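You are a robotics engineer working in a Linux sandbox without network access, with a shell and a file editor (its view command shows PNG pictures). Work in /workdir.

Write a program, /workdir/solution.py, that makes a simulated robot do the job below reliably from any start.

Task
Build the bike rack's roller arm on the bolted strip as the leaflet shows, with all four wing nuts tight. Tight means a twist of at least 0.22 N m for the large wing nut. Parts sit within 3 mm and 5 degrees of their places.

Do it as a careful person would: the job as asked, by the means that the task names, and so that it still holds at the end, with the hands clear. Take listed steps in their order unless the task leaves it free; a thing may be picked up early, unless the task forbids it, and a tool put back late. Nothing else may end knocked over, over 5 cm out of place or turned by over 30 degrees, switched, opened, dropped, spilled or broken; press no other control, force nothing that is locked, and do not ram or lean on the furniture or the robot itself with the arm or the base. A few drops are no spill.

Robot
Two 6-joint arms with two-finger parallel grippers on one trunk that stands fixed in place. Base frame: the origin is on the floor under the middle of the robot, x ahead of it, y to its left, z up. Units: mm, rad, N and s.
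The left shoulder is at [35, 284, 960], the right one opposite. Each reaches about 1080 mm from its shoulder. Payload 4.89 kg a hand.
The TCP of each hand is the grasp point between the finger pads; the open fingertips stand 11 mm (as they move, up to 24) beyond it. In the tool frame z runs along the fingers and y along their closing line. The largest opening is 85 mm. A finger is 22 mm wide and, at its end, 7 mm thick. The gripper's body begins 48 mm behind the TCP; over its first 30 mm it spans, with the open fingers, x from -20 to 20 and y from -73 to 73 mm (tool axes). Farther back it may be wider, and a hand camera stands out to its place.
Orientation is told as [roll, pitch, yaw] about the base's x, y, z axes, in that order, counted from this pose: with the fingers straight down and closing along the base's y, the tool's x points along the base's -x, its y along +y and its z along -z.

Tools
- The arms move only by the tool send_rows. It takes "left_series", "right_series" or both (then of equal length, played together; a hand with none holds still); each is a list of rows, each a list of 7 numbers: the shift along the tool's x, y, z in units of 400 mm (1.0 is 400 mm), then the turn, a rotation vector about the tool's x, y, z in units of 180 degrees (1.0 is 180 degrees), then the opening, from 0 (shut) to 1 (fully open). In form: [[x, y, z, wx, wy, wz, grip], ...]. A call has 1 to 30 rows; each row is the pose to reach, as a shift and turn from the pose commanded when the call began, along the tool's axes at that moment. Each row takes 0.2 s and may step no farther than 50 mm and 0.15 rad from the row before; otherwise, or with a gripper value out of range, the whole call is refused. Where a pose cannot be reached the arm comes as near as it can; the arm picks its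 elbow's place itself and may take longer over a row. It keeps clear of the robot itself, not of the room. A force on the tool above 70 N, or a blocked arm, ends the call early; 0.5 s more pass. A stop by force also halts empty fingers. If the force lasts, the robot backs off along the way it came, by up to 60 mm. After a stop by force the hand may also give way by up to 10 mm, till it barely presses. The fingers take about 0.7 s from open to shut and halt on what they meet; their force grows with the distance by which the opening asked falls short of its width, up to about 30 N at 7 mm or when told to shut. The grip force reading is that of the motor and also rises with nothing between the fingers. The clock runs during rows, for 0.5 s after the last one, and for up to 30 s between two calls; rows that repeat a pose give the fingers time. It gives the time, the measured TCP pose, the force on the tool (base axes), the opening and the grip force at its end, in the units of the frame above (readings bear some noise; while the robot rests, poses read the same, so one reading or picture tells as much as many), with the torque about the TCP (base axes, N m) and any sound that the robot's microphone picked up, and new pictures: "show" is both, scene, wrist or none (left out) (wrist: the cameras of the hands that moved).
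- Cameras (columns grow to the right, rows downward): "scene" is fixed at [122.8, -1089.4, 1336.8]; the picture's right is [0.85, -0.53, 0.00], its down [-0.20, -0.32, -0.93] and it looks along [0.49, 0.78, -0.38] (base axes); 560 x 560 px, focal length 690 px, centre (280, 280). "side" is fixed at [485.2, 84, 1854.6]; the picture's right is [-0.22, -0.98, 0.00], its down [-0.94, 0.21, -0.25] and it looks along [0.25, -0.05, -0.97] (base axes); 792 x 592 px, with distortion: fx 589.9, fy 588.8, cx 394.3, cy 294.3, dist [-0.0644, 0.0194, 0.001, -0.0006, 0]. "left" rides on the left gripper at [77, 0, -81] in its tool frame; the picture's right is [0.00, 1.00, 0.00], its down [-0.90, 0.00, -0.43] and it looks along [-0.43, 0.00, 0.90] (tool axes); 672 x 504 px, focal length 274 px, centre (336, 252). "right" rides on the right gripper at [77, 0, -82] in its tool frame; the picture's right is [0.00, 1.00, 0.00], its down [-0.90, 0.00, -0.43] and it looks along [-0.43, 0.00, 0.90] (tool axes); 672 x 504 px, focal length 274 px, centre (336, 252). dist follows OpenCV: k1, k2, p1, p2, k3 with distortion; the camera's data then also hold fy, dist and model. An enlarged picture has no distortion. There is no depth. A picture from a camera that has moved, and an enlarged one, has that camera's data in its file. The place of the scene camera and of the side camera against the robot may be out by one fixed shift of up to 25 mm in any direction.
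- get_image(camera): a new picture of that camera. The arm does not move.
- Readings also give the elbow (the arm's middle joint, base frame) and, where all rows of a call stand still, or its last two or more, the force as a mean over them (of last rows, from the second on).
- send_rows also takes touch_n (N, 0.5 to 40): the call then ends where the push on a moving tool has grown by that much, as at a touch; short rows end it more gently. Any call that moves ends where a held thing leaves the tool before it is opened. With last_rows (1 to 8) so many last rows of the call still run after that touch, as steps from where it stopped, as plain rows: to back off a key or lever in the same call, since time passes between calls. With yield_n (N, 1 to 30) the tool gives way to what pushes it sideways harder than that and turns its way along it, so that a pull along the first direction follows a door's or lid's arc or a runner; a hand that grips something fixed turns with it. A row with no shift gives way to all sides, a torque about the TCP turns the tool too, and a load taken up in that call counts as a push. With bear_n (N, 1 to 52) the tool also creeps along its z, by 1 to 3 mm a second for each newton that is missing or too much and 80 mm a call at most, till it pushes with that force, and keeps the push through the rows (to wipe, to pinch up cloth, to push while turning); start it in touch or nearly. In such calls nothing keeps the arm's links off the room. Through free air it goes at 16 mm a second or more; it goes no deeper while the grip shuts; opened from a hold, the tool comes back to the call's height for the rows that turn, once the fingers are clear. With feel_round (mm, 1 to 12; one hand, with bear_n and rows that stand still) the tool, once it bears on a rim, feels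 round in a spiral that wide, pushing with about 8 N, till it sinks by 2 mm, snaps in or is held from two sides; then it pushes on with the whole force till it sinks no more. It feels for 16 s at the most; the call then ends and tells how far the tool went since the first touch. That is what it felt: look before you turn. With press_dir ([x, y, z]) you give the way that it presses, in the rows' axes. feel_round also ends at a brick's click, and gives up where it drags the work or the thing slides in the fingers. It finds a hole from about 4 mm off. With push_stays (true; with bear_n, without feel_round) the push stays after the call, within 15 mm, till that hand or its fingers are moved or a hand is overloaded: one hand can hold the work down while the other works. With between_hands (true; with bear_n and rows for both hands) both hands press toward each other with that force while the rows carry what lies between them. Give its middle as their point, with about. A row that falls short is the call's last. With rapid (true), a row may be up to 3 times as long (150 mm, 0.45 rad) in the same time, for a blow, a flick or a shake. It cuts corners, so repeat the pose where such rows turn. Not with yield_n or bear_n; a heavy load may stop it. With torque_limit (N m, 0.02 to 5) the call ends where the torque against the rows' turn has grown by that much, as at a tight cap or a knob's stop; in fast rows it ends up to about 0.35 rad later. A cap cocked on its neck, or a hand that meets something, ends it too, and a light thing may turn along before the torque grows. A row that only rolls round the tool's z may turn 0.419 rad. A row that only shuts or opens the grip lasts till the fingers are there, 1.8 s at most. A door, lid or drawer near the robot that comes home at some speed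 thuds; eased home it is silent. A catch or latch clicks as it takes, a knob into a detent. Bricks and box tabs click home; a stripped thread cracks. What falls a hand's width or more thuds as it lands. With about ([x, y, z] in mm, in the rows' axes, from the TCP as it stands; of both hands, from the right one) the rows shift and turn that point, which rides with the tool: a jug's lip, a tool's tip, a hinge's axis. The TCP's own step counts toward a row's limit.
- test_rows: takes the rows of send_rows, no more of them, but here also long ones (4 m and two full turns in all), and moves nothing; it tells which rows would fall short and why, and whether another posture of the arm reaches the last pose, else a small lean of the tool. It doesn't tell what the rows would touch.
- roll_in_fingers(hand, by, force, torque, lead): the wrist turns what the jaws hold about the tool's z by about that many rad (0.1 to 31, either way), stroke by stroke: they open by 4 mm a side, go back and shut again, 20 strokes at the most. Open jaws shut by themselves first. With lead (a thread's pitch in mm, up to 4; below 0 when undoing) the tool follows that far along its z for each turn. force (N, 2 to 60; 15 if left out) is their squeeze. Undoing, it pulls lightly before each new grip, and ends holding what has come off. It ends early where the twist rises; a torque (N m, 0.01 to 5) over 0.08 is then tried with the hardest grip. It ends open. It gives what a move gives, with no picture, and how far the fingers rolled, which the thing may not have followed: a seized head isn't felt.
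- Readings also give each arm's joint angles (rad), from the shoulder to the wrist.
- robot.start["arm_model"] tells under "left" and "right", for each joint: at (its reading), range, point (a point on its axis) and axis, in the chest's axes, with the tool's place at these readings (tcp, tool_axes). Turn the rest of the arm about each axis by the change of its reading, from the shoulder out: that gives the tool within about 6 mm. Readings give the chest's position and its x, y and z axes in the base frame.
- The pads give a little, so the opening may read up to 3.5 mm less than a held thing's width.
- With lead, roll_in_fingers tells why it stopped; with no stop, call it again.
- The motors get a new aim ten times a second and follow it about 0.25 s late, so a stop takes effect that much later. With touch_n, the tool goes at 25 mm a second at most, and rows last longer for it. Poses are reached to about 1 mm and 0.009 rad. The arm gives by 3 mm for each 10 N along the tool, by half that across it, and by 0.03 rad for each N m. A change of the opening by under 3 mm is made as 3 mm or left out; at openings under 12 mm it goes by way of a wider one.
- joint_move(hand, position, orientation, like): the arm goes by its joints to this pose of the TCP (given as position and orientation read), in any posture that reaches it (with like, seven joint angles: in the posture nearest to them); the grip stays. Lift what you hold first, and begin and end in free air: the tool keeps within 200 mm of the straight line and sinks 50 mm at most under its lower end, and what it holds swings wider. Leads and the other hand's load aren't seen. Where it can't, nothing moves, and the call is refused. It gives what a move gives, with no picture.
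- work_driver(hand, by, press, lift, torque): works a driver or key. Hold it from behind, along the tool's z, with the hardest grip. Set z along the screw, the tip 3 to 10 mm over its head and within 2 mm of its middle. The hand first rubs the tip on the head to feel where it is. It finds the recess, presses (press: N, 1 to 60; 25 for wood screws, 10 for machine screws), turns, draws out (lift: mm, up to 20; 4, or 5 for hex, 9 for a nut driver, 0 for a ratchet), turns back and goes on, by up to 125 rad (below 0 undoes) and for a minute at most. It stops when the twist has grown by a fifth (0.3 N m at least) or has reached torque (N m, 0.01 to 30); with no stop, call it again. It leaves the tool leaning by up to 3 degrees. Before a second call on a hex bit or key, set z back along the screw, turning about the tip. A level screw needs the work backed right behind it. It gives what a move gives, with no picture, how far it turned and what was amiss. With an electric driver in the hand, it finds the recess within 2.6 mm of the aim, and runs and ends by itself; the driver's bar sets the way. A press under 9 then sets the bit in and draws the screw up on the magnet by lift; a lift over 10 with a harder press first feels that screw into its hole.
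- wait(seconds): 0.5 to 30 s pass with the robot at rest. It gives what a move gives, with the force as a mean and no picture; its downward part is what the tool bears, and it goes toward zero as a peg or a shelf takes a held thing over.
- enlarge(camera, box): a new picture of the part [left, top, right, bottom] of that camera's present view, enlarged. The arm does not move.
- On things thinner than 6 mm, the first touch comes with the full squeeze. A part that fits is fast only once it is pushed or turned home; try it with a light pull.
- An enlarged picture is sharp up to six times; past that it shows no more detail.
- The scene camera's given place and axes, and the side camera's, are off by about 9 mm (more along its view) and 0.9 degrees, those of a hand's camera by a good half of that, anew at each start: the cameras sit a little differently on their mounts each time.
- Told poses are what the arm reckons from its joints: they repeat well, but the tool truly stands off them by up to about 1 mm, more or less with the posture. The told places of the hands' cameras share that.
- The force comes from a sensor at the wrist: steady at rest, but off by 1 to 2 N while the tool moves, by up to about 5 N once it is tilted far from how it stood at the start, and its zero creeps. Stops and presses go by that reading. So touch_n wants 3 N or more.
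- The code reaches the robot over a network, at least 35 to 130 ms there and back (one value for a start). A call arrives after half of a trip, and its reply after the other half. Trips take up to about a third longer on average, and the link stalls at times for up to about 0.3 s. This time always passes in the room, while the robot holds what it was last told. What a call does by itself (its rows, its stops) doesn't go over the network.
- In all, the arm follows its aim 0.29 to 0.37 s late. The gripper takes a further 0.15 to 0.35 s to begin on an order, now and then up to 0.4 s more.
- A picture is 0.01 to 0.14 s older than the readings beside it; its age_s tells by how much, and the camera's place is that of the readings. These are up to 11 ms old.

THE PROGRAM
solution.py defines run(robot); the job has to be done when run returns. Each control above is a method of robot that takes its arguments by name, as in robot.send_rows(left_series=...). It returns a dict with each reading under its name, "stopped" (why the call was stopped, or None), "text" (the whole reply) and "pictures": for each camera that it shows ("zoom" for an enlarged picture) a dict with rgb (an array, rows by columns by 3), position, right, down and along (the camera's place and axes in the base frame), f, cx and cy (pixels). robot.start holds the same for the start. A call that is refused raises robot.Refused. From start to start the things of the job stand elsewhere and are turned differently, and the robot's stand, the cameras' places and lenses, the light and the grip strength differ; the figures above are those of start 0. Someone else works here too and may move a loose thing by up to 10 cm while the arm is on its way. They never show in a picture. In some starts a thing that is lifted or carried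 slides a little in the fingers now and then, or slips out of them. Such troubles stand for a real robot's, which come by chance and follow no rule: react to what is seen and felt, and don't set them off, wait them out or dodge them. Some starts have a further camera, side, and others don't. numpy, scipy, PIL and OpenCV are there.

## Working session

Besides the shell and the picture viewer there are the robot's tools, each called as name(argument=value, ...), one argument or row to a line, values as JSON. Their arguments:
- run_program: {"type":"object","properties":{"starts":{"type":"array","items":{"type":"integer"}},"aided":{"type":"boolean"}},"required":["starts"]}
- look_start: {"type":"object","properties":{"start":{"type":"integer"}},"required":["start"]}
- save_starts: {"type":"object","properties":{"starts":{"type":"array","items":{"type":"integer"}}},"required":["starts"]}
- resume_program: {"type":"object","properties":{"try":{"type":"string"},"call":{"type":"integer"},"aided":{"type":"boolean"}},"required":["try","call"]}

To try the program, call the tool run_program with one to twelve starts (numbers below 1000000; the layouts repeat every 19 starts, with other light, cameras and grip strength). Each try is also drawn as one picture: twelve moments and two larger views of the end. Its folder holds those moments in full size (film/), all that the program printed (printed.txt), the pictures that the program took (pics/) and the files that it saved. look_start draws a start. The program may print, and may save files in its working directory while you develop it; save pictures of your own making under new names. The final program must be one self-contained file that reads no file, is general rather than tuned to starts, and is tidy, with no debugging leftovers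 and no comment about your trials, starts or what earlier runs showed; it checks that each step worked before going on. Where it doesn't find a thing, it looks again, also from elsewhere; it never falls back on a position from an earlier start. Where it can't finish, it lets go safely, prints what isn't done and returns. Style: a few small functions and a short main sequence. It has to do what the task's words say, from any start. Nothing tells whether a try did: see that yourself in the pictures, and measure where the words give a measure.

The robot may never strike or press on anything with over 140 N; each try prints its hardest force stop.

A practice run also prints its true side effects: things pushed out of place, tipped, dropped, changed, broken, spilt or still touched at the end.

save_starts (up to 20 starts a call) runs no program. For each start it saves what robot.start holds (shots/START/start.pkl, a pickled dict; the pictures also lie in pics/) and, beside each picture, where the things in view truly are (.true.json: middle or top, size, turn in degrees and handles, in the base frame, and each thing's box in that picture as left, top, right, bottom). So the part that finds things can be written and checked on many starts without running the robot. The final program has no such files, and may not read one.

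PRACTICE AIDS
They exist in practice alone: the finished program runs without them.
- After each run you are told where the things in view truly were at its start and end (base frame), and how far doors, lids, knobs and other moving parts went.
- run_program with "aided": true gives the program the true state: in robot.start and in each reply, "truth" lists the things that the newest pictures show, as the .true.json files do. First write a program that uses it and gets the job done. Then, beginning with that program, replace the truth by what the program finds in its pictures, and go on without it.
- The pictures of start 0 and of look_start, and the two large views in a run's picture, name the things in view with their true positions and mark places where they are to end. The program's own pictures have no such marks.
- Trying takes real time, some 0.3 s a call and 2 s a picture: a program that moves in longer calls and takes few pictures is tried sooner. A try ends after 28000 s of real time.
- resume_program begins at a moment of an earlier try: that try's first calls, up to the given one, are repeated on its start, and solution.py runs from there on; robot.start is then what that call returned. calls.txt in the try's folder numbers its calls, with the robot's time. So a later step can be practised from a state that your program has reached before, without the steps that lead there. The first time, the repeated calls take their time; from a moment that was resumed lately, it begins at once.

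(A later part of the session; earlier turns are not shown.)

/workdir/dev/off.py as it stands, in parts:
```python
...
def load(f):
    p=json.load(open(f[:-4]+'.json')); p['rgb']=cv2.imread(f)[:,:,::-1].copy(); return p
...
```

```bash
cd /workdir; cat src/3_parts.py src/4_arm.py; cat dev/mk.sh
```

```text
# ---------------------------------------------------------------- the kit

BOLT_Y = (141.5, 45.0, -45.0, -141.5)  # along the strip
BOLT_TOP, BOARD, PITCH = 119.3, 15.0, 1.25
WING = [(7.7, 2.9), (12.9, 4.6), (19.7, 13.2), (19.7, 20.35), (15.85, 23.2), (11.6, 21.7), (6.5, 10.0)]
FORK = [(18.8, 66), (-30, 66), (-84.8, 54), (-84.8, 36), (-40, 28), (-22.4, 14), (-19.2, 0)]
HEIGHT = dict(flange=8.0, roller=60.0, spacer=30.5, fork=BOARD, cover=BOARD, washer=3.0, nut=23.2)


def disc(radius, height, hole, sides=40, bevel=0.0):
    return Shape().prism(ring(radius, sides), 0, height, bevel=bevel).hole(hole, 0, height)


def drilled(shape, ys):
    for y in ys:
        shape.hole(4.7, 0, BOARD, (0, y))
    return shape


def wing_nut():
    shape = Shape(1.0).prism(ring(8.25, 32), 0, 11.7, bevel=0.6).hole(4.2, 0, 11.7)
    for s in (1, -1):
        shape.prism(WING, -2, 2, pose(R=np.c_[s * Y, Z, s * X]))
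    return shape


def tyre_fork():
    shape = drilled(Shape(2.5).prism(mirrored(FORK), 0, BOARD, convex=False), BOLT_Y[1:3])
    prong = np.array([(-20, 20), *FORK[1:5]])
    for piece in (rectangle(19, 66), prong, prong[::-1] * [1, -1]):
        shape.hulls += Shape().prism(piece, 0, BOARD).hulls
    return shape


SHAPE = dict(flange=disc(24.9, 8, 4.65, bevel=0.5), roller=disc(17.5, 60, 5.05, bevel=0.4),
             spacer=disc(20.05, 30.5, 4.6, sides=8), washer=disc(11.95, 3, 5.1, bevel=0.5),
             fork=tyre_fork(), nut=wing_nut(),
             cover=drilled(Shape(3.0).prism(rectangle(19, 166.5), 0, BOARD), BOLT_Y),
             tip=Shape(1.0).prism(ring(4, 24), -21.6, -1.5).hole(3, 0, 0))


# ---------------------------------------------------------------- the arms

FULL_OPENING = 85.0
DOWN = np.diag([-1.0, 1.0, -1.0])  # the tool's axes at roll, pitch and yaw zero
STRETCH_MARGIN = 6.0               # how far short of straight the arm stays
TWIST_LIMIT = 171.0                # the last joint's range, less a margin


def fingertip(opening):
    """How far the fingertips stand beyond the TCP."""
    return 24.3 - 57 * (1 - np.cos(np.arcsin((opening / 2 - 5.9) / 57)))


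class Arm:
    """One arm with its gripper and camera."""

    def __init__(self, robot, side):
        self.robot, self.side = robot, side
        self.asked, self.mount = FULL_OPENING, np.eye(4)
        self.read(robot.start)
        camera = View(robot.start["pictures"][side])
        self.eye = inv(self.T) @ camera.told
        self.lens = camera.f, camera.centre + 0.5
        model = robot.start["arm_model"][side]
        points = np.array(model["point"]) + robot.start["chest position"]
        across = np.array(model["axis"][1])
        self.shoulder, self.offset = points[0], (points[6] - points[0]) @ across
        links = np.diff(points[[0, 3, 4]], axis=0)
        self.length = np.linalg.norm(links - np.outer(links @ across, across), axis=1).sum()
        self.wrist = abs((points[6] - points[5]) @ model["axis"][5])
        self.hand = np.linalg.norm(np.cross(model["tcp"] - np.array(model["point"][5]), model["axis"][5]))

    def read(self, reply):
        R = Rotation.from_euler("xyz", reply[self.side + "_orientation"]).as_matrix() @ DOWN
        self.T = pose(reply[self.side + "_position"], R)
        self.width = reply[self.side + "_grip_width"]
        self.force = np.array(reply[self.side + "_wrist_force"])
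        self.moment = np.array(reply[self.side + "_moment"])
        return reply

    def joints(self, p, z):
        """For a TCP and tool direction: the three wrist joints' places and the last joint's zero."""
        centre = p - self.hand * z
        out = (centre - self.shoulder)[:2]
        plane = np.arctan2(out[1], out[0]) - np.arcsin(np.clip(self.offset / np.linalg.norm(out), -1, 1))
        across = np.array([-np.sin(plane), np.cos(plane), 0])
        zero = unit(np.cross(z, across))
        bend = centre - self.wrist * zero
        return np.array([centre, bend, bend - self.offset * across]), zero

    def twist(self, T):
        zero = self.joints(T[:3, 3], T[:3, 2])[1]
        return np.degrees(np.arctan2(np.cross(zero, T[:3, 0]) @ T[:3, 2], -zero @ T[:3, 0]))

    def tool_pose(self, p, z=-Z, twist=0.0):
        x = -turn(-z, twist) @ self.joints(np.asarray(p, float), z)[1]
        return pose(p, np.c_[x, np.cross(z, x), z])

    def spare_reach(self, T):
        first = self.joints(T[:3, 3], T[:3, 2])[0][2]
        return self.length - STRETCH_MARGIN - np.linalg.norm(first - self.shoulder)

    def reaches(self, T):
        return self.spare_reach(T) >= 0 and abs(self.twist(T)) <= TWIST_LIMIT

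    def drawn_in(self, T):
        """The pose, drawn toward the shoulder as far as the reach demands."""
        for _ in range(20):
            if self.spare_reach(T) >= -1:
                break
            T = shifted(T, unit((self.shoulder - T[:3, 3]) * [1, 1, 0]) * (1 - self.spare_reach(T)))
        return T

    def between(self, A, B, step):
        """Poses from A to B that ease in and out and keep the last joint within its range."""
        tilt, a, b = rotvec(swing(A[:3, 2], B[:3, 2])), self.twist(A), self.twist(B)
        n = int(1.5 * np.linalg.norm(B[:3, 3] - A[:3, 3]) / step) + 1
        while True:
            s = np.arange(1, n + 1) / n
            poses = [self.tool_pose(A[:3, 3] + k * (B - A)[:3, 3], turn(k * tilt) @ A[:3, 2], a + k * (b - a))
                     for k in s * s * (3 - 2 * s)]
            worst = max(np.linalg.norm(rotvec(P[:3, :3].T @ Q[:3, :3])) for P, Q in zip([A] + poses, poses))
            if worst < 0.125:
                return poses
            n = int(n * worst / 0.12) + 1

    def send(self, rows, **options):
        rows = [[*map(float, row), self.asked / FULL_OPENING] for row in rows]
        return self.read(self.robot.send_rows(**{self.side + "_series": rows}, **options))

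    def follow(self, poses, **options):
        """Play the poses; gives why the arm stopped early, or None."""
        start = self.T
        while poses:
            steps = [inv(start) @ T for T in poses[:15 if len(poses) > 30 else 30]]
            rows = [np.r_[D[:3, 3] / 400, rotvec(D[:3, :3]) / np.pi] for D in steps]
            rows = list(itertools.takewhile(lambda row: np.linalg.norm(row[3:]) < 0.6, rows))
            stopped = self.send(rows, **options)["stopped"]
            if stopped:
                return stopped
            start, poses = poses[len(rows) - 1], poses[len(rows):]
        return None

    def move(self, *targets, opening=None, step=45.0, **options):
        self.asked = self.asked if opening is None else float(np.clip(opening, 0, FULL_OPENING))
        poses = [self.T]
        for T in targets:
            poses += self.between(poses[-1], T, step)
        return self.follow(poses[1:] + poses[-1:] * (1 if options else 2), **options)

    def settle(self, T, within=0.2):
        for _ in range(3):
            D = inv(self.T) @ T
            if np.linalg.norm(D[:3, 3]) < within and np.linalg.norm(rotvec(D[:3, :3])) < 0.002:
                break
            self.move(T)

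    def grip(self, opening):
        self.asked = float(np.clip(opening, 0, FULL_OPENING))
        self.send([np.zeros(6)] * 2)
        return self.width

    def look(self, target=None, size=None, screens=()):
        """A picture from the hand's camera, enlarged to show size (mm) about the target."""
        if target is None:
            reply = self.robot.get_image(camera=self.side)
            return View(reply["pictures"][self.side], self.mount, screens)
        f, centre = self.lens
        q = apply(inv(self.T @ self.eye @ self.mount), target)
        half = centre * np.clip(0.5 * size * f * np.linalg.norm(q) / q[2] ** 2 / centre[1], 1 / 6, 1)
        middle = np.clip(centre + f * q[:2] / q[2], half, 2 * centre - half)
        box = [int(round(v)) for v in (*(middle - half), *(middle + half))]
        return View(self.robot.enlarge(camera=self.side, box=box)["pictures"]["zoom"], self.mount, screens)
#!/bin/bash
# mk.sh [extra files...] : build solution.py from src + extras
cd /workdir; cat src/[0-9]*.py "$@" > solution.py; python3 -c "import ast;ast.parse(open('solution.py').read())"
```

```bash
cd /workdir; for f in off.py c1.py c5.py e3.py e5.py s1.py hack.py; do echo "#### $f"; cat dev/$f; done; ls runs; ls shots/0
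```

```text
#### off.py
# offline helpers
import glob, json, sys, os
for _f in sorted(glob.glob('/workdir/src/[0-9]*.py')): exec(compile(open(_f).read(),_f,'exec'))
np.set_printoptions(precision=2,suppress=True,linewidth=170)
def load(f):
    p=json.load(open(f[:-4]+'.json')); p['rgb']=cv2.imread(f)[:,:,::-1].copy(); return p
def draw(view,items,k=1,crop=None):
    im=cv2.resize(view.rgb[:,:,::-1].astype(np.uint8),None,fx=k,fy=k,interpolation=cv2.INTER_CUBIC); U=[]
    for s,T in items:
        _,uv,_=view.visible_edges(s,T); U.append(uv)
        for u in (uv+0.5)*k-0.5: cv2.circle(im,tuple((u*16).astype(int)),14,(255,0,255),-1,cv2.LINE_AA,4)
    if crop:
        U=np.vstack(U)*k
        if len(U)==0: U=np.array([[336*k,252*k]])
        c=(U.min(0)+U.max(0))/2; r=max((U.max(0)-U.min(0)).max()*0.65,30)
        im=cv2.resize(cv2.getRectSubPix(im,(int(2*r),int(2*r)),tuple(map(float,c))),(crop,crop),interpolation=cv2.INTER_AREA)
    return im
def sheet(ims,cols,out='tmp/s1.png'):
    ims=list(ims)
    while len(ims)%cols: ims.append(np.zeros_like(ims[0]))
    cv2.imwrite(out,np.vstack([np.hstack(ims[i:i+cols]) for i in range(0,len(ims),cols)]))
def label(im,t,y=14):
    cv2.putText(im,t,(3,y),0,0.45,(0,0,0),3); cv2.putText(im,t,(3,y),0,0.45,(0,255,255),1); return im
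import pickle
COVER={0:(920,-15),1:(870,-165),2:(820,-165),3:(820,-65),4:(920,-15),5:(770,-65),6:(770,-65),7:(920,-15),8:(920,35),9:(820,-115),10:(970,-15),11:(870,-15),12:(870,-65),13:(820,-15),14:(920,-165),15:(820,-15),16:(920,-115),17:(920,-165),18:(870,-115)}
HAVE=[0,1,2,3,4,5,7,8,9,10,11,13,14,15,17,18]
def getlog(n): return pickle.load(open(glob.glob(f'/workdir/runs/01[01]_start{n}/log.pkl')[0],'rb'))
def tiles(log,side):
    P=[p for tag,s,T,p in log if tag=='tile' and s==side]
    return dict(P[0],rgb=np.vstack([np.hstack([P[0]['rgb'],P[1]['rgb']]),np.hstack([P[2]['rgb'],P[3]['rgb']])]))
def truth(n):
    out=[]
    for f in glob.glob(f'/workdir/shots/{n}/pics/*.true.json'):
        for t in json.load(open(f))['things']:
            if not any(t['centre']==o['centre'] for o in out): out.append(t)
    return out
EYE=pickle.load(open('/workdir/tmp/eye.pkl','rb'))
def logview(n,side,T,p):
    E0,E=EYE[n,side]; return View(p,pose(T[:3,3],told_pose(p)[:3,:3]@E0[:3,:3].T)@E)
def survey_view(n,side,log=None):
    log=log or getlog(n); T=[T for tag,s,T,p in log if s==side and tag=='tile'][0]; return logview(n,side,T,tiles(log,side))
#### c1.py
exec(open('dev/off.py').read())
import time
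def top_view(view,image,frame,xs,ys):
    uv=view.project(apply(frame,np.stack(np.broadcast_arrays(xs[:,None],ys[None],0.0),-1)))
    return view.sample(image,uv),view.inside(uv)
def rough_bench(view):
    red=np.log(view.tone[...,0]**2/view.tone[...,1])
    x,y=np.meshgrid(np.arange(-60,119,3.),np.arange(-225,226,3.),indexing='ij')
    pattern=((abs(abs(x-50)-50)<20)&(abs(y)<167))|((abs(x)<32)&(abs(abs(y)-160)<21))
    xs,ys=np.arange(-360,420,3.),np.arange(-600,600,3.); best=[]
    for yaw in np.arange(-24,25,1.5):
        frame=pose([750,0,772],turn(Z,yaw))
        top,seen=top_view(view,red,frame,xs,ys)
        m=cv2.matchTemplate(np.where(seen,top,np.median(top[seen]))+np.random.rand(*top.shape).astype(np.float32)*.02,pattern.astype(np.float32),cv2.TM_CCOEFF_NORMED)
        i,j=np.unravel_index(m.argmax(),m.shape)
        best.append((m.max(),frame@pose([xs[i]-x[0,0],ys[j]-y[0,0],-20])))
    return max(best,key=lambda e:e[0])[::-1]
def strip_shape(cover):
    s=Shape(3.0).prism(rectangle(19,166.5),0,BOARD)
    s.edges=s.edges[(s.edges[:,2]>14)|(abs(s.edges[:,1])<140)]
    for y in BOLT_Y:
        s.prism(ring(4,12,(0,y)),BOLT_TOP-21.6,BOLT_TOP-1.5)
    if cover:
        s.prism(rectangle(19,166.5)+[100,0],12,27)
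        for y in BOLT_Y: s.hole(4.7,12,27,(100,y))
    return s
STRIP=strip_shape(0); BOTH=strip_shape(1)
def best_fit(shape,guesses,view,radius,slack,keep=3,**k):
    return max((fit(shape,T,[view],slack,**k) for T in search(shape,guesses,view,radius,keep)),key=lambda e:e[1])
def calibrate(views,T):
    mount=np.eye(4); shapes=[STRIP,SHAPE['cover']]; places=[np.eye(4),pose([100,0,12])]
    seen=[best_fit(BOTH,[T@pose([0,0,z],turn(Z,a)) for a in (-1.5,0,1.5) for z in (-12,0,12)],v,26,[5,5,8,1.5,1.5,1.5],4,reaches=(4,3,2,1.2,.8)) for v in views]
    sh=np.array([e[1] for e in seen]); seen=[[e[0]@P for P in places] for e in seen]; poses=[T@P for P in places]
    for reach in (1.0,2.0,1.0,0.7):
        found=[[v.find_edges(s,P,reach) for s,P in zip(shapes,row)] for v,row in zip(views,seen)]
        def errors(x):
            for v in views: v.T=v.told@mount@pose(x[:3],turn(x[3:6]))
            now=[nudged(T,d) for T,d in zip(poses,x[6:].reshape(-1,6))]
            return np.concatenate([misfit(v,T,f)*np.sqrt(f[3]) for v,row in zip(views,found) for T,f in zip(now,row)])
        x=np.zeros(18)
        for loss in ('soft_l1','cauchy'): x=least_squares(errors,x,loss=loss,f_scale=0.25,x_scale=[1,1,1,.003,.003,.003]*3,max_nfev=15).x
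        e=errors(x); mount=mount@pose(x[:3],turn(x[3:6])); poses=[nudged(T,d) for T,d in zip(poses,x[6:].reshape(-1,6))]; seen=[poses]*len(views)
    return mount,poses,np.median(abs(e)),sh
if __name__=='__main__':
  out={}
  for n in HAVE:
    log=getlog(n); t0=time.time(); B,q=rough_bench(View(log[0][3])); c=np.array([*COVER[n],752.])-[100,0,0]
    print(n,end='')
    for side in ('left','right'):
        V=[View(p) for tag,s,T,p in log if s==side and tag=='cal']; t0=time.time()
        M,(P,C),e,sh=calibrate(V,B); t1=time.time()-t0
        print(' |',M[:3,3].round(1),(C[:3,3]-c-[100,0,12]).round(1),np.degrees(rotvec(C[:3,:3])).round(1),'strip',((inv(C)@P)[:3,3]+[100,0,12]).round(1),round(heading((inv(C)@P)[:,0]),2),f'e{e:.2f} sh{sh.min():.2f}',end='')
        out[n,side]=M,P,C
    print(f' t{t1:.1f}')
  pickle.dump(out,open('tmp/cal.pkl','wb'))
#### c5.py
exec(open('dev/off.py').read())
import time
PAD_EDGES = [((-10.5, 0, -30), (-10.5, 0, -5)), ((-6, 0, -0.2), (6, 0, -0.2)), ((11, 1.75, -35), (11, 1.75, -6)),
             ((11, 6.8, -12), (11, 6.8, -6)), ((10, 1.5, -1.75), (10, 6, -1.75)), ((11, 1.5, -37.25), (11, 6, -37.25))]
def pads(w):
    s=Shape(1.0)
    for sg in (1,-1):
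        for a,b in (np.array(PAD_EDGES)+[0,w/2,fingertip(w)])*[1,sg,1]: s.edge(a,b,X,X,np.eye(4))
    s.corners=[s.edges[:,:3]]
    return s
def cal(p,E0):
    return best_fit(pads(85.1),[pose([0,0,z],turn(Z,a)) for z in range(-18,19,3) for a in (-1.5,0,1.5)],View(p,E0),16,[4,4,6,2,2,2],4)
if __name__=='__main__':
  out={}
  for n in HAVE:
    log=getlog(n); st=pickle.load(open(f'shots/{n}/start.pkl','rb'))
    for side in ('left','right'):
        E=[(T,p) for tag,s,T,p in log if s==side and tag!='tile']; E0=inv(E[-1][0])@told_pose(E[-1][1]); t0=time.time()
        R=[cal(p,E0) for p in [st['pictures'][side]]+[p for T,p in E]]; t=(time.time()-t0)/len(R)
        P=np.array([np.r_[apply(T,[0,0,10]),np.degrees(rotvec(T[:3,:3]))] for T,s in R]); d=abs(P-np.median(P,0))
        print(n,side[0],np.array([s for T,s in R]),d[:,:3].max().round(2),d[:,3:].max().round(2),end=' | ' if side=='left' else f' {t:.2f}\n')
        out[n,side]=E0,inv(max(R,key=lambda r:r[1])[0])@E0
  pickle.dump(out,open('tmp/eye.pkl','wb'))
#### e3.py
def run(robot):
    A=arm5(robot,'right'); z0=751.1
    N=pose([565.7,-378.41,z0+8.25],turn(Z,heading([.19,-.98])+180)@turn(Y,-90)); print(N)
    th=45; z=-(np.cos(np.radians(th))*X+np.sin(np.radians(th))*Z); x=np.cross(Y,z)
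    if x@X<0: x=-x
    R=np.c_[x,np.cross(z,x),z]
    c=np.array([-5.5,0,fingertip(39.4)-5.0])
    G=pose(np.array([0,0,16.8])-R@c,R)
    P=N@G; print(A.reaches(P),A.twist(P))
    A.move(shifted(P,[0,0,100]),shifted(P,[0,0,20]),opening=54); A.settle(shifted(P,[0,0,20]),0.5); say(A,'hover')
    r=A.move(P,touch_n=6); say(A,'down',r); v=A.look(N[:3,3],70); N2,s=fit(SHAPE['nut'],N,[v],[2,2,.2,1,1,5]); print(N2[:3,3],s)
    A.grip(0); say(A,'shut'); A.look(N[:3,3],70)
    r=A.move(shifted(P,[0,0,150])); say(A,'up',r); v=A.look((A.T@inv(G))[:3,3],70)
    N2,s=fit(SHAPE['nut'],A.T@inv(G),[v],[2,2,2,8,8,8]); print('in hand',(G@inv(A.T)@N2)[:3,3],np.degrees(rotvec((G@inv(A.T)@N2)[:3,:3])),s)
    U=pose([540,-80,z0],turn(Z,215)); Q=U@G; print(A.reaches(Q),A.twist(Q),Q[:3,2])
    r=A.move(shifted(Q,[0,0,150]),shifted(Q,[0,0,10])); A.settle(shifted(Q,[0,0,10]),.5); say(A,'over',r); v=A.look((A.T@inv(G))[:3,3],70)
    N2,s=fit(SHAPE['nut'],A.T@inv(G),[v],[2,2,2,8,8,8]); print('in hand',(G@inv(A.T)@N2)[:3,3],np.degrees(rotvec((G@inv(A.T)@N2)[:3,:3])),s)
    r=A.move(shifted(Q,[0,0,-2]),touch_n=5,step=2); say(A,'set',r)
    A.grip(54); A.look(U[:3,3],70)
    A.move(shifted(A.T,[0,0,100]))
    G2=pose([0,0,10+fingertip(39.4)],turn(Z,180)@DOWN); P=U@G2
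    A.move(shifted(P,[0,0,40])); v=A.look(U[:3,3]+10*Z,70); say(A,'look')
    U,s=fit(SHAPE['nut'],U,[v],[3,3,.2,.1,.1,8]); print(U[:3,3],heading(U[:3,0]),s); P=U@G2
    A.move(shifted(P,[0,0,12])); A.settle(shifted(P,[0,0,12]),.4); r=A.move(P,touch_n=6); say(A,'down',r); A.look(U[:3,3]+10*Z,70)
    A.grip(0); say(A,'shut'); r=A.move(shifted(P,[0,0,140])); say(A,'up',r)
    v=A.look(apply(A.T@inv(G2),10*Z),70); N2,s=fit(SHAPE['nut'],A.T@inv(G2),[v],[2,2,2,5,5,5]); D=G2@inv(A.T)@N2; print('in hand',D[:3,3],np.degrees(rotvec(D[:3,:3])),s)
    B=pose([668.32,-110.19,869.9]); Q=A.tool_pose(B[:3,3]+G2[:3,3],twist=0)
    A.move(shifted(Q,[0,0,25])); v=A.look(B[:3,3]+10*Z,80); B2,s=fit(SHAPE['tip'],B,[v],[2,2,.3,0,0,0]); print('bolt',B2[:3,3],s)
    A.move(shifted(Q,[0,0,4])); A.settle(shifted(Q,[0,0,4]),.3); say(A,'above'); print(Q[:3,3]); A.look(B[:3,3]+5*Z,60)
#### e5.py
def run(robot):
    A=arm5(robot,'right'); A.asked=54; z0=751.1
    U=pose([540,-80,z0],turn(Z,215)); v=A.look(U[:3,3]+10*Z,70)
    U,s=max((fit(SHAPE['nut'],T,[v],[2,2,.2,.1,.1,8]) for T in search(SHAPE['nut'],[U@pose(R=turn(Z,a)) for a in range(0,180,8)],v,6)),key=lambda t:t[1]); print(U[:3,3],heading(U[:3,0]),s)
    G2=pose([0,0,3.5+fingertip(16.5)],turn(Z,90)@DOWN)
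    P=min((U@pose(R=turn(Z,a))@G2 for a in (0,180)),key=lambda T:abs(A.twist(T)))
    A.move(shifted(P,[0,0,25]),opening=30); A.move(P); A.settle(P,.4); say(A,'down'); v=A.look(U[:3,3]+10*Z,60)
    U,s=fit(SHAPE['nut'],U,[v],[2,2,.2,.1,.1,8]); print(U[:3,3],heading(U[:3,0]),s); H=inv(A.T)@U; print('pre',H[:3,3])
    A.grip(0); say(A,'shut')
    B=pose([668.62,-110.3,869.9]); Q=A.tool_pose(B[:3,3]+G2[:3,3],twist=160)
    A.move(shifted(P,[0,0,150]),shifted(Q,[0,0,25])); v=A.look(B[:3,3]+15*Z,80); B,s=fit(SHAPE['tip'],B,[v],[2,2,.3,0,0,0]); print('bolt',B[:3,3],s)
    N,s=fit(SHAPE['nut'],A.T@H,[v],[1,2,.3,.5,.5,8]); H=inv(A.T)@N; print('in hand',H[:3,3],s)
    Q=shifted(A.T,B[:3,3]-N[:3,3]); print(Q[:3,3])
    A.move(shifted(Q,[0,0,2])); A.settle(shifted(Q,[0,0,2]),.4); say(A,'above')
    r=A.move(shifted(Q,[0,0,-5]),touch_n=5,step=1.5); say(A,'touch',r)
    for k in range(3):
        r=A.send([[0,0,0,0,0,i*0.37/np.pi] for i in range(1,6)],bear_n=5); say(A,'turn',r['stopped'])
    A.look(B[:3,3]+5*Z,60)
    r=A.send([[0,0,-i*1/400,0,0,0] for i in range(1,5)],touch_n=8); say(A,'pull',r['stopped'])
    r=A.send([[0,0,0,0,0,0]]*3,bear_n=2); say(A,'back',r['stopped'])
    for k in range(4):
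        A.grip(50); A.send([[0,0,0,0,0,-i/8] for i in range(1,9)]); A.grip(0); say(A,'regrip')
        r=A.send([[0,0,i/8*.625/400,0,0,i/8] for i in range(1,9)],torque_limit=0.25); say(A,'turn',r['stopped']); print(r['clock'])
    A.grip(50); v=A.look(B[:3,3]+5*Z,60)
    for dz in (-2,-4,-6):
        N,s=max((fit(SHAPE['nut'],T,[v],[.3,.3,3,.5,.5,8]) for T in search(SHAPE['nut'],[B@pose([0,0,dz],turn(Z,a)) for a in range(0,180,8)],v,1)),key=lambda t:t[1]); print((N-B)[:3,3],s)
#### s1.py


def run(robot):
    import pickle, time
    np.set_printoptions(precision=2,suppress=True,linewidth=200)
    log=[]
    arms={s:Arm(robot,s) for s in ('left','right')}
    def shot(A,tag,box=None):
        r=robot.get_image(camera=A.side) if box is None else robot.enlarge(camera=A.side,box=box)
        p=dict(r['pictures'][A.side if box is None else 'zoom']); 
        log.append((tag,A.side,A.T.copy(),p)); return r
    def park(A):
        sg=1 if A.side=='left' else -1
        A.move(A.tool_pose([450,sg*480,1080]))
    cov=[t for t in robot.start['truth'] if 'cover' in t['name']][0]
    c=np.array(cov['centre'],float); c[2]=779; strip=c-[100,0,27]
    L,R=arms['left'],arms['right']
    park(R)
    L.move(pose([700,0,1110],turn(Y,-8)@DOWN)); shot(L,'over')
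    for A,sg in ((L,1),(R,-1)):
        t=c+[-20,sg*30,0]
        for lean,side,tw in ((25,0,0),(35,-25,85),(35,25,160),(35,25,-85)):
            out=unit((t-A.shoulder)*[1,1,0]); z=turn(Z,side)@(out*np.sin(np.radians(lean))-Z*np.cos(np.radians(lean)))
            T=A.tool_pose(t-z*215,z,tw*sg); 
            r=A.move(A.drawn_in(T)); rr=shot(A,'cal')
        T=A.tool_pose(strip+[-20,sg*235,350]); T=pose(T[:3,3],DOWN)
        A.move(A.drawn_in(T)); shot(A,'half')
        for top in (0,150):
            for left in (136,336):
                shot(A,'tile',[left,top,left+200,top+150])
        park(A)
    pickle.dump(log,open('log.pkl','wb'))
#### hack.py

def say(A,t,r=None): print(t,A.T[:3,3].round(1),'tw',round(A.twist(A.T)),'w',A.width,'F',A.force,'M',A.moment,(r or '')[:150])
def arm5(robot,side):
    import pickle
    np.set_printoptions(precision=2,suppress=True,linewidth=200)
    class F: start=pickle.load(open('/workdir/shots/5/start.pkl','rb'))
    A=Arm(F,side); A.robot=robot; A.read(robot.start); A.mount=CAL5[side]; return A
002_start0
003_start5
004_start5
005_start5
006_start5
007_start5
008_start5
009_start5
010_start0
010_start10
010_start14
010_start17
011_start1
011_start11
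011_start13
011_start15
011_start18
011_start2
011_start3
011_start4
011_start5
011_start7
011_start8
011_start9
012_start0
013_start0
pics
start.pkl
```

View /workdir/start0/pics/000_side.png

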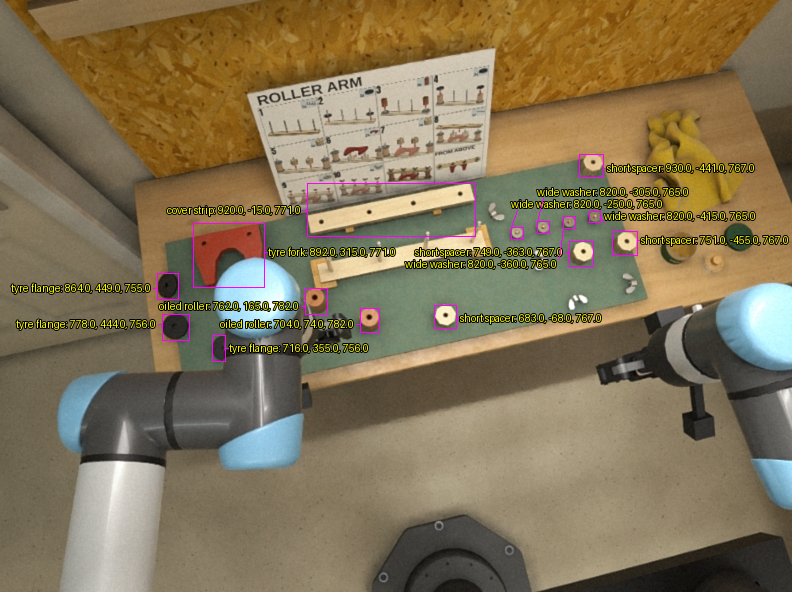

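View /workdir/start0/pics/000_scene.png

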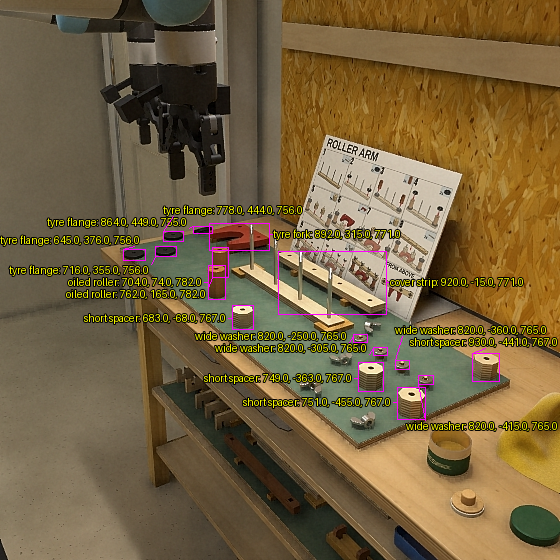

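```bash
cd /workdir; python3 - <<'E'
import json,pickle,numpy as np
d=json.load(open(__import__('glob').glob('shots/0/pics/*scene*.true.json')[0]))
print(d.keys())
for t in d['things'][:20]: print({k:v for k,v in t.items() if k!='box'})
s=pickle.load(open('shots/0/start.pkl','rb')); print(s.keys()); print(s['left_position'],s['left_orientation'], s['pictures']['left'].keys())
print(s['arm_model']['left'])
E
cat runs/009_start5/calls.txt | head -20; ls runs/009_start5
```

```text
dict_keys(['time_s', 'things'])
{'name': 'tyre flange', 'centre': [864.0, 449.0, 755.0], 'size': [50.0, 50.0, 8.0], 'yaw': -12.0, 'tilt': 27, 'foot_top_z': [737.0, 772.0]}
{'name': 'tyre flange', 'centre': [645.0, 376.0, 756.0], 'size': [50.0, 50.0, 8.0], 'yaw': 98.0, 'tilt': 0, 'foot_top_z': [752.0, 760.0]}
{'name': 'oiled roller', 'centre': [704.0, 74.0, 782.0], 'size': [35.0, 33.0, 60.0], 'yaw': -45.0, 'tilt': 0, 'foot_top_z': [752.0, 812.0]}
{'name': 'tyre flange', 'centre': [778.0, 444.0, 756.0], 'size': [50.0, 50.0, 8.0], 'yaw': 74.0, 'tilt': 0, 'foot_top_z': [752.0, 760.0]}
{'name': 'tyre flange', 'centre': [716.0, 355.0, 756.0], 'size': [50.0, 50.0, 8.0], 'yaw': 101.0, 'tilt': 0, 'foot_top_z': [752.0, 760.0]}
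{'name': 'oiled roller', 'centre': [762.0, 165.0, 782.0], 'size': [35.0, 33.0, 60.0], 'yaw': -85.0, 'tilt': 0, 'foot_top_z': [752.0, 812.0]}
{'name': 'short spacer', 'centre': [683.0, -68.0, 767.0], 'size': [37.0, 37.0, 31.0], 'yaw': -25.0, 'tilt': 0, 'foot_top_z': [752.0, 783.0]}
{'name': 'short spacer', 'centre': [749.0, -363.0, 767.0], 'size': [37.0, 37.0, 31.0], 'yaw': 145.0, 'tilt': 0, 'foot_top_z': [752.0, 783.0]}
{'name': 'short spacer', 'centre': [930.0, -441.0, 767.0], 'size': [37.0, 37.0, 31.0], 'yaw': 2.0, 'tilt': 0, 'foot_top_z': [752.0, 783.0]}
{'name': 'short spacer', 'centre': [751.0, -455.0, 767.0], 'size': [37.0, 37.0, 31.0], 'yaw': -22.0, 'tilt': 0, 'foot_top_z': [752.0, 783.0]}
{'name': 'tyre fork', 'centre': [892.0, 315.0, 771.0], 'size': [132.0, 104.0, 15.0], 'yaw': -90.0, 'tilt': 0, 'foot_top_z': [764.0, 779.0]}
{'name': 'cover strip', 'centre': [920.0, -15.0, 771.0], 'size': [333.0, 38.0, 15.0], 'yaw': -90.0, 'tilt': 0, 'foot_top_z': [764.0, 779.0]}
{'name': 'wide washer', 'centre': [820.0, -250.0, 765.0], 'size': [24.0, 23.0, 3.0], 'yaw': -90.0, 'tilt': 0, 'foot_top_z': [764.0, 767.0]}
{'name': 'wide washer', 'centre': [820.0, -305.0, 765.0], 'size': [24.0, 23.0, 3.0], 'yaw': -90.0, 'tilt': 0, 'foot_top_z': [764.0, 767.0]}
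{'name': 'wide washer', 'centre': [820.0, -360.0, 765.0], 'size': [24.0, 23.0, 3.0], 'yaw': -90.0, 'tilt': 0, 'foot_top_z': [764.0, 767.0]}
{'name': 'wide washer', 'centre': [820.0, -415.0, 765.0], 'size': [24.0, 23.0, 3.0], 'yaw': -90.0, 'tilt': 0, 'foot_top_z': [764.0, 767.0]}
dict_keys(['stopped', 'text', 'clock', 'left_position', 'left_orientation', 'left_wrist_force', 'left_moment', 'left_grip_width', 'left_gripper_force', 'left_joint angles', 'left_elbow', 'right_position', 'right_orientation', 'right_wrist_force', 'right_moment', 'right_grip_width', 'right_gripper_force', 'right_joint angles', 'right_elbow', 'chest position', 'chest axes', 'pictures', 'arm_model'])
[631.7, 179.2, 1057.5] [-0.002, -0.002, 0.0] dict_keys(['position', 'right', 'down', 'along', 'f', 'cx', 'cy', 'age_s', 'rgb'])
{'at': [0.18064, 0.28397, 0.0, 1.46259, 1.74865, 1.57027, 0.18134], 'range': [[-2.96706, 2.96706], [-1.65806, 1.95477], [0.0, 0.0], [0.03491, 2.86234], [-1.15192, 4.76475], [-2.96706, 2.96706], [-3.05433, 3.05433]], 'point': [[60.0, 420.0, 0.0], [35.2, 284.2, 0.0], [35.2, 284.2, 0.0], [175.9, 391.7, 408.0], [555.6, 322.3, 339.4], [532.7, 197.4, 339.4], [631.3, 179.3, 239.6]], 'axis': [[0.0, 0.0, -1.0], [0.1797, 0.9837, 0.0], [0.0, 0.0, 0.0], [0.1797, 0.9837, 0.0], [-0.1797, -0.9837, 0.0], [0.9837, -0.1797, 0.002], [-0.0018, 0.0009, 1.0]], 'slides': [False, False, False, False, False, False, False], 'tcp': [631.6, 179.2, 97.6], 'tool_axes': [[-1.0, -0.0005, -0.0018], [-0.0005, 1.0, -0.0009], [0.0018, -0.0009, -1.0]]}
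1 3.4 s send_rows
2 10.2 s send_rows
3 11.6 s send_rows
4 13.0 s send_rows
5 14.4 s send_rows
6 14.5 s enlarge
7 17.1 s send_rows
8 17.2 s enlarge
9 19.4 s send_rows
10 19.5 s enlarge
11 20.7 s send_rows
12 26.1 s send_rows
13 31.5 s send_rows
14 32.9 s send_rows
15 34.2 s send_rows
16 35.6 s send_rows
17 37.4 s send_rows
18 37.5 s enlarge
19 39.8 s send_rows
20 39.9 s enlarge
calls.txt
film
film.png
pics
printed.txt
solution.py
```

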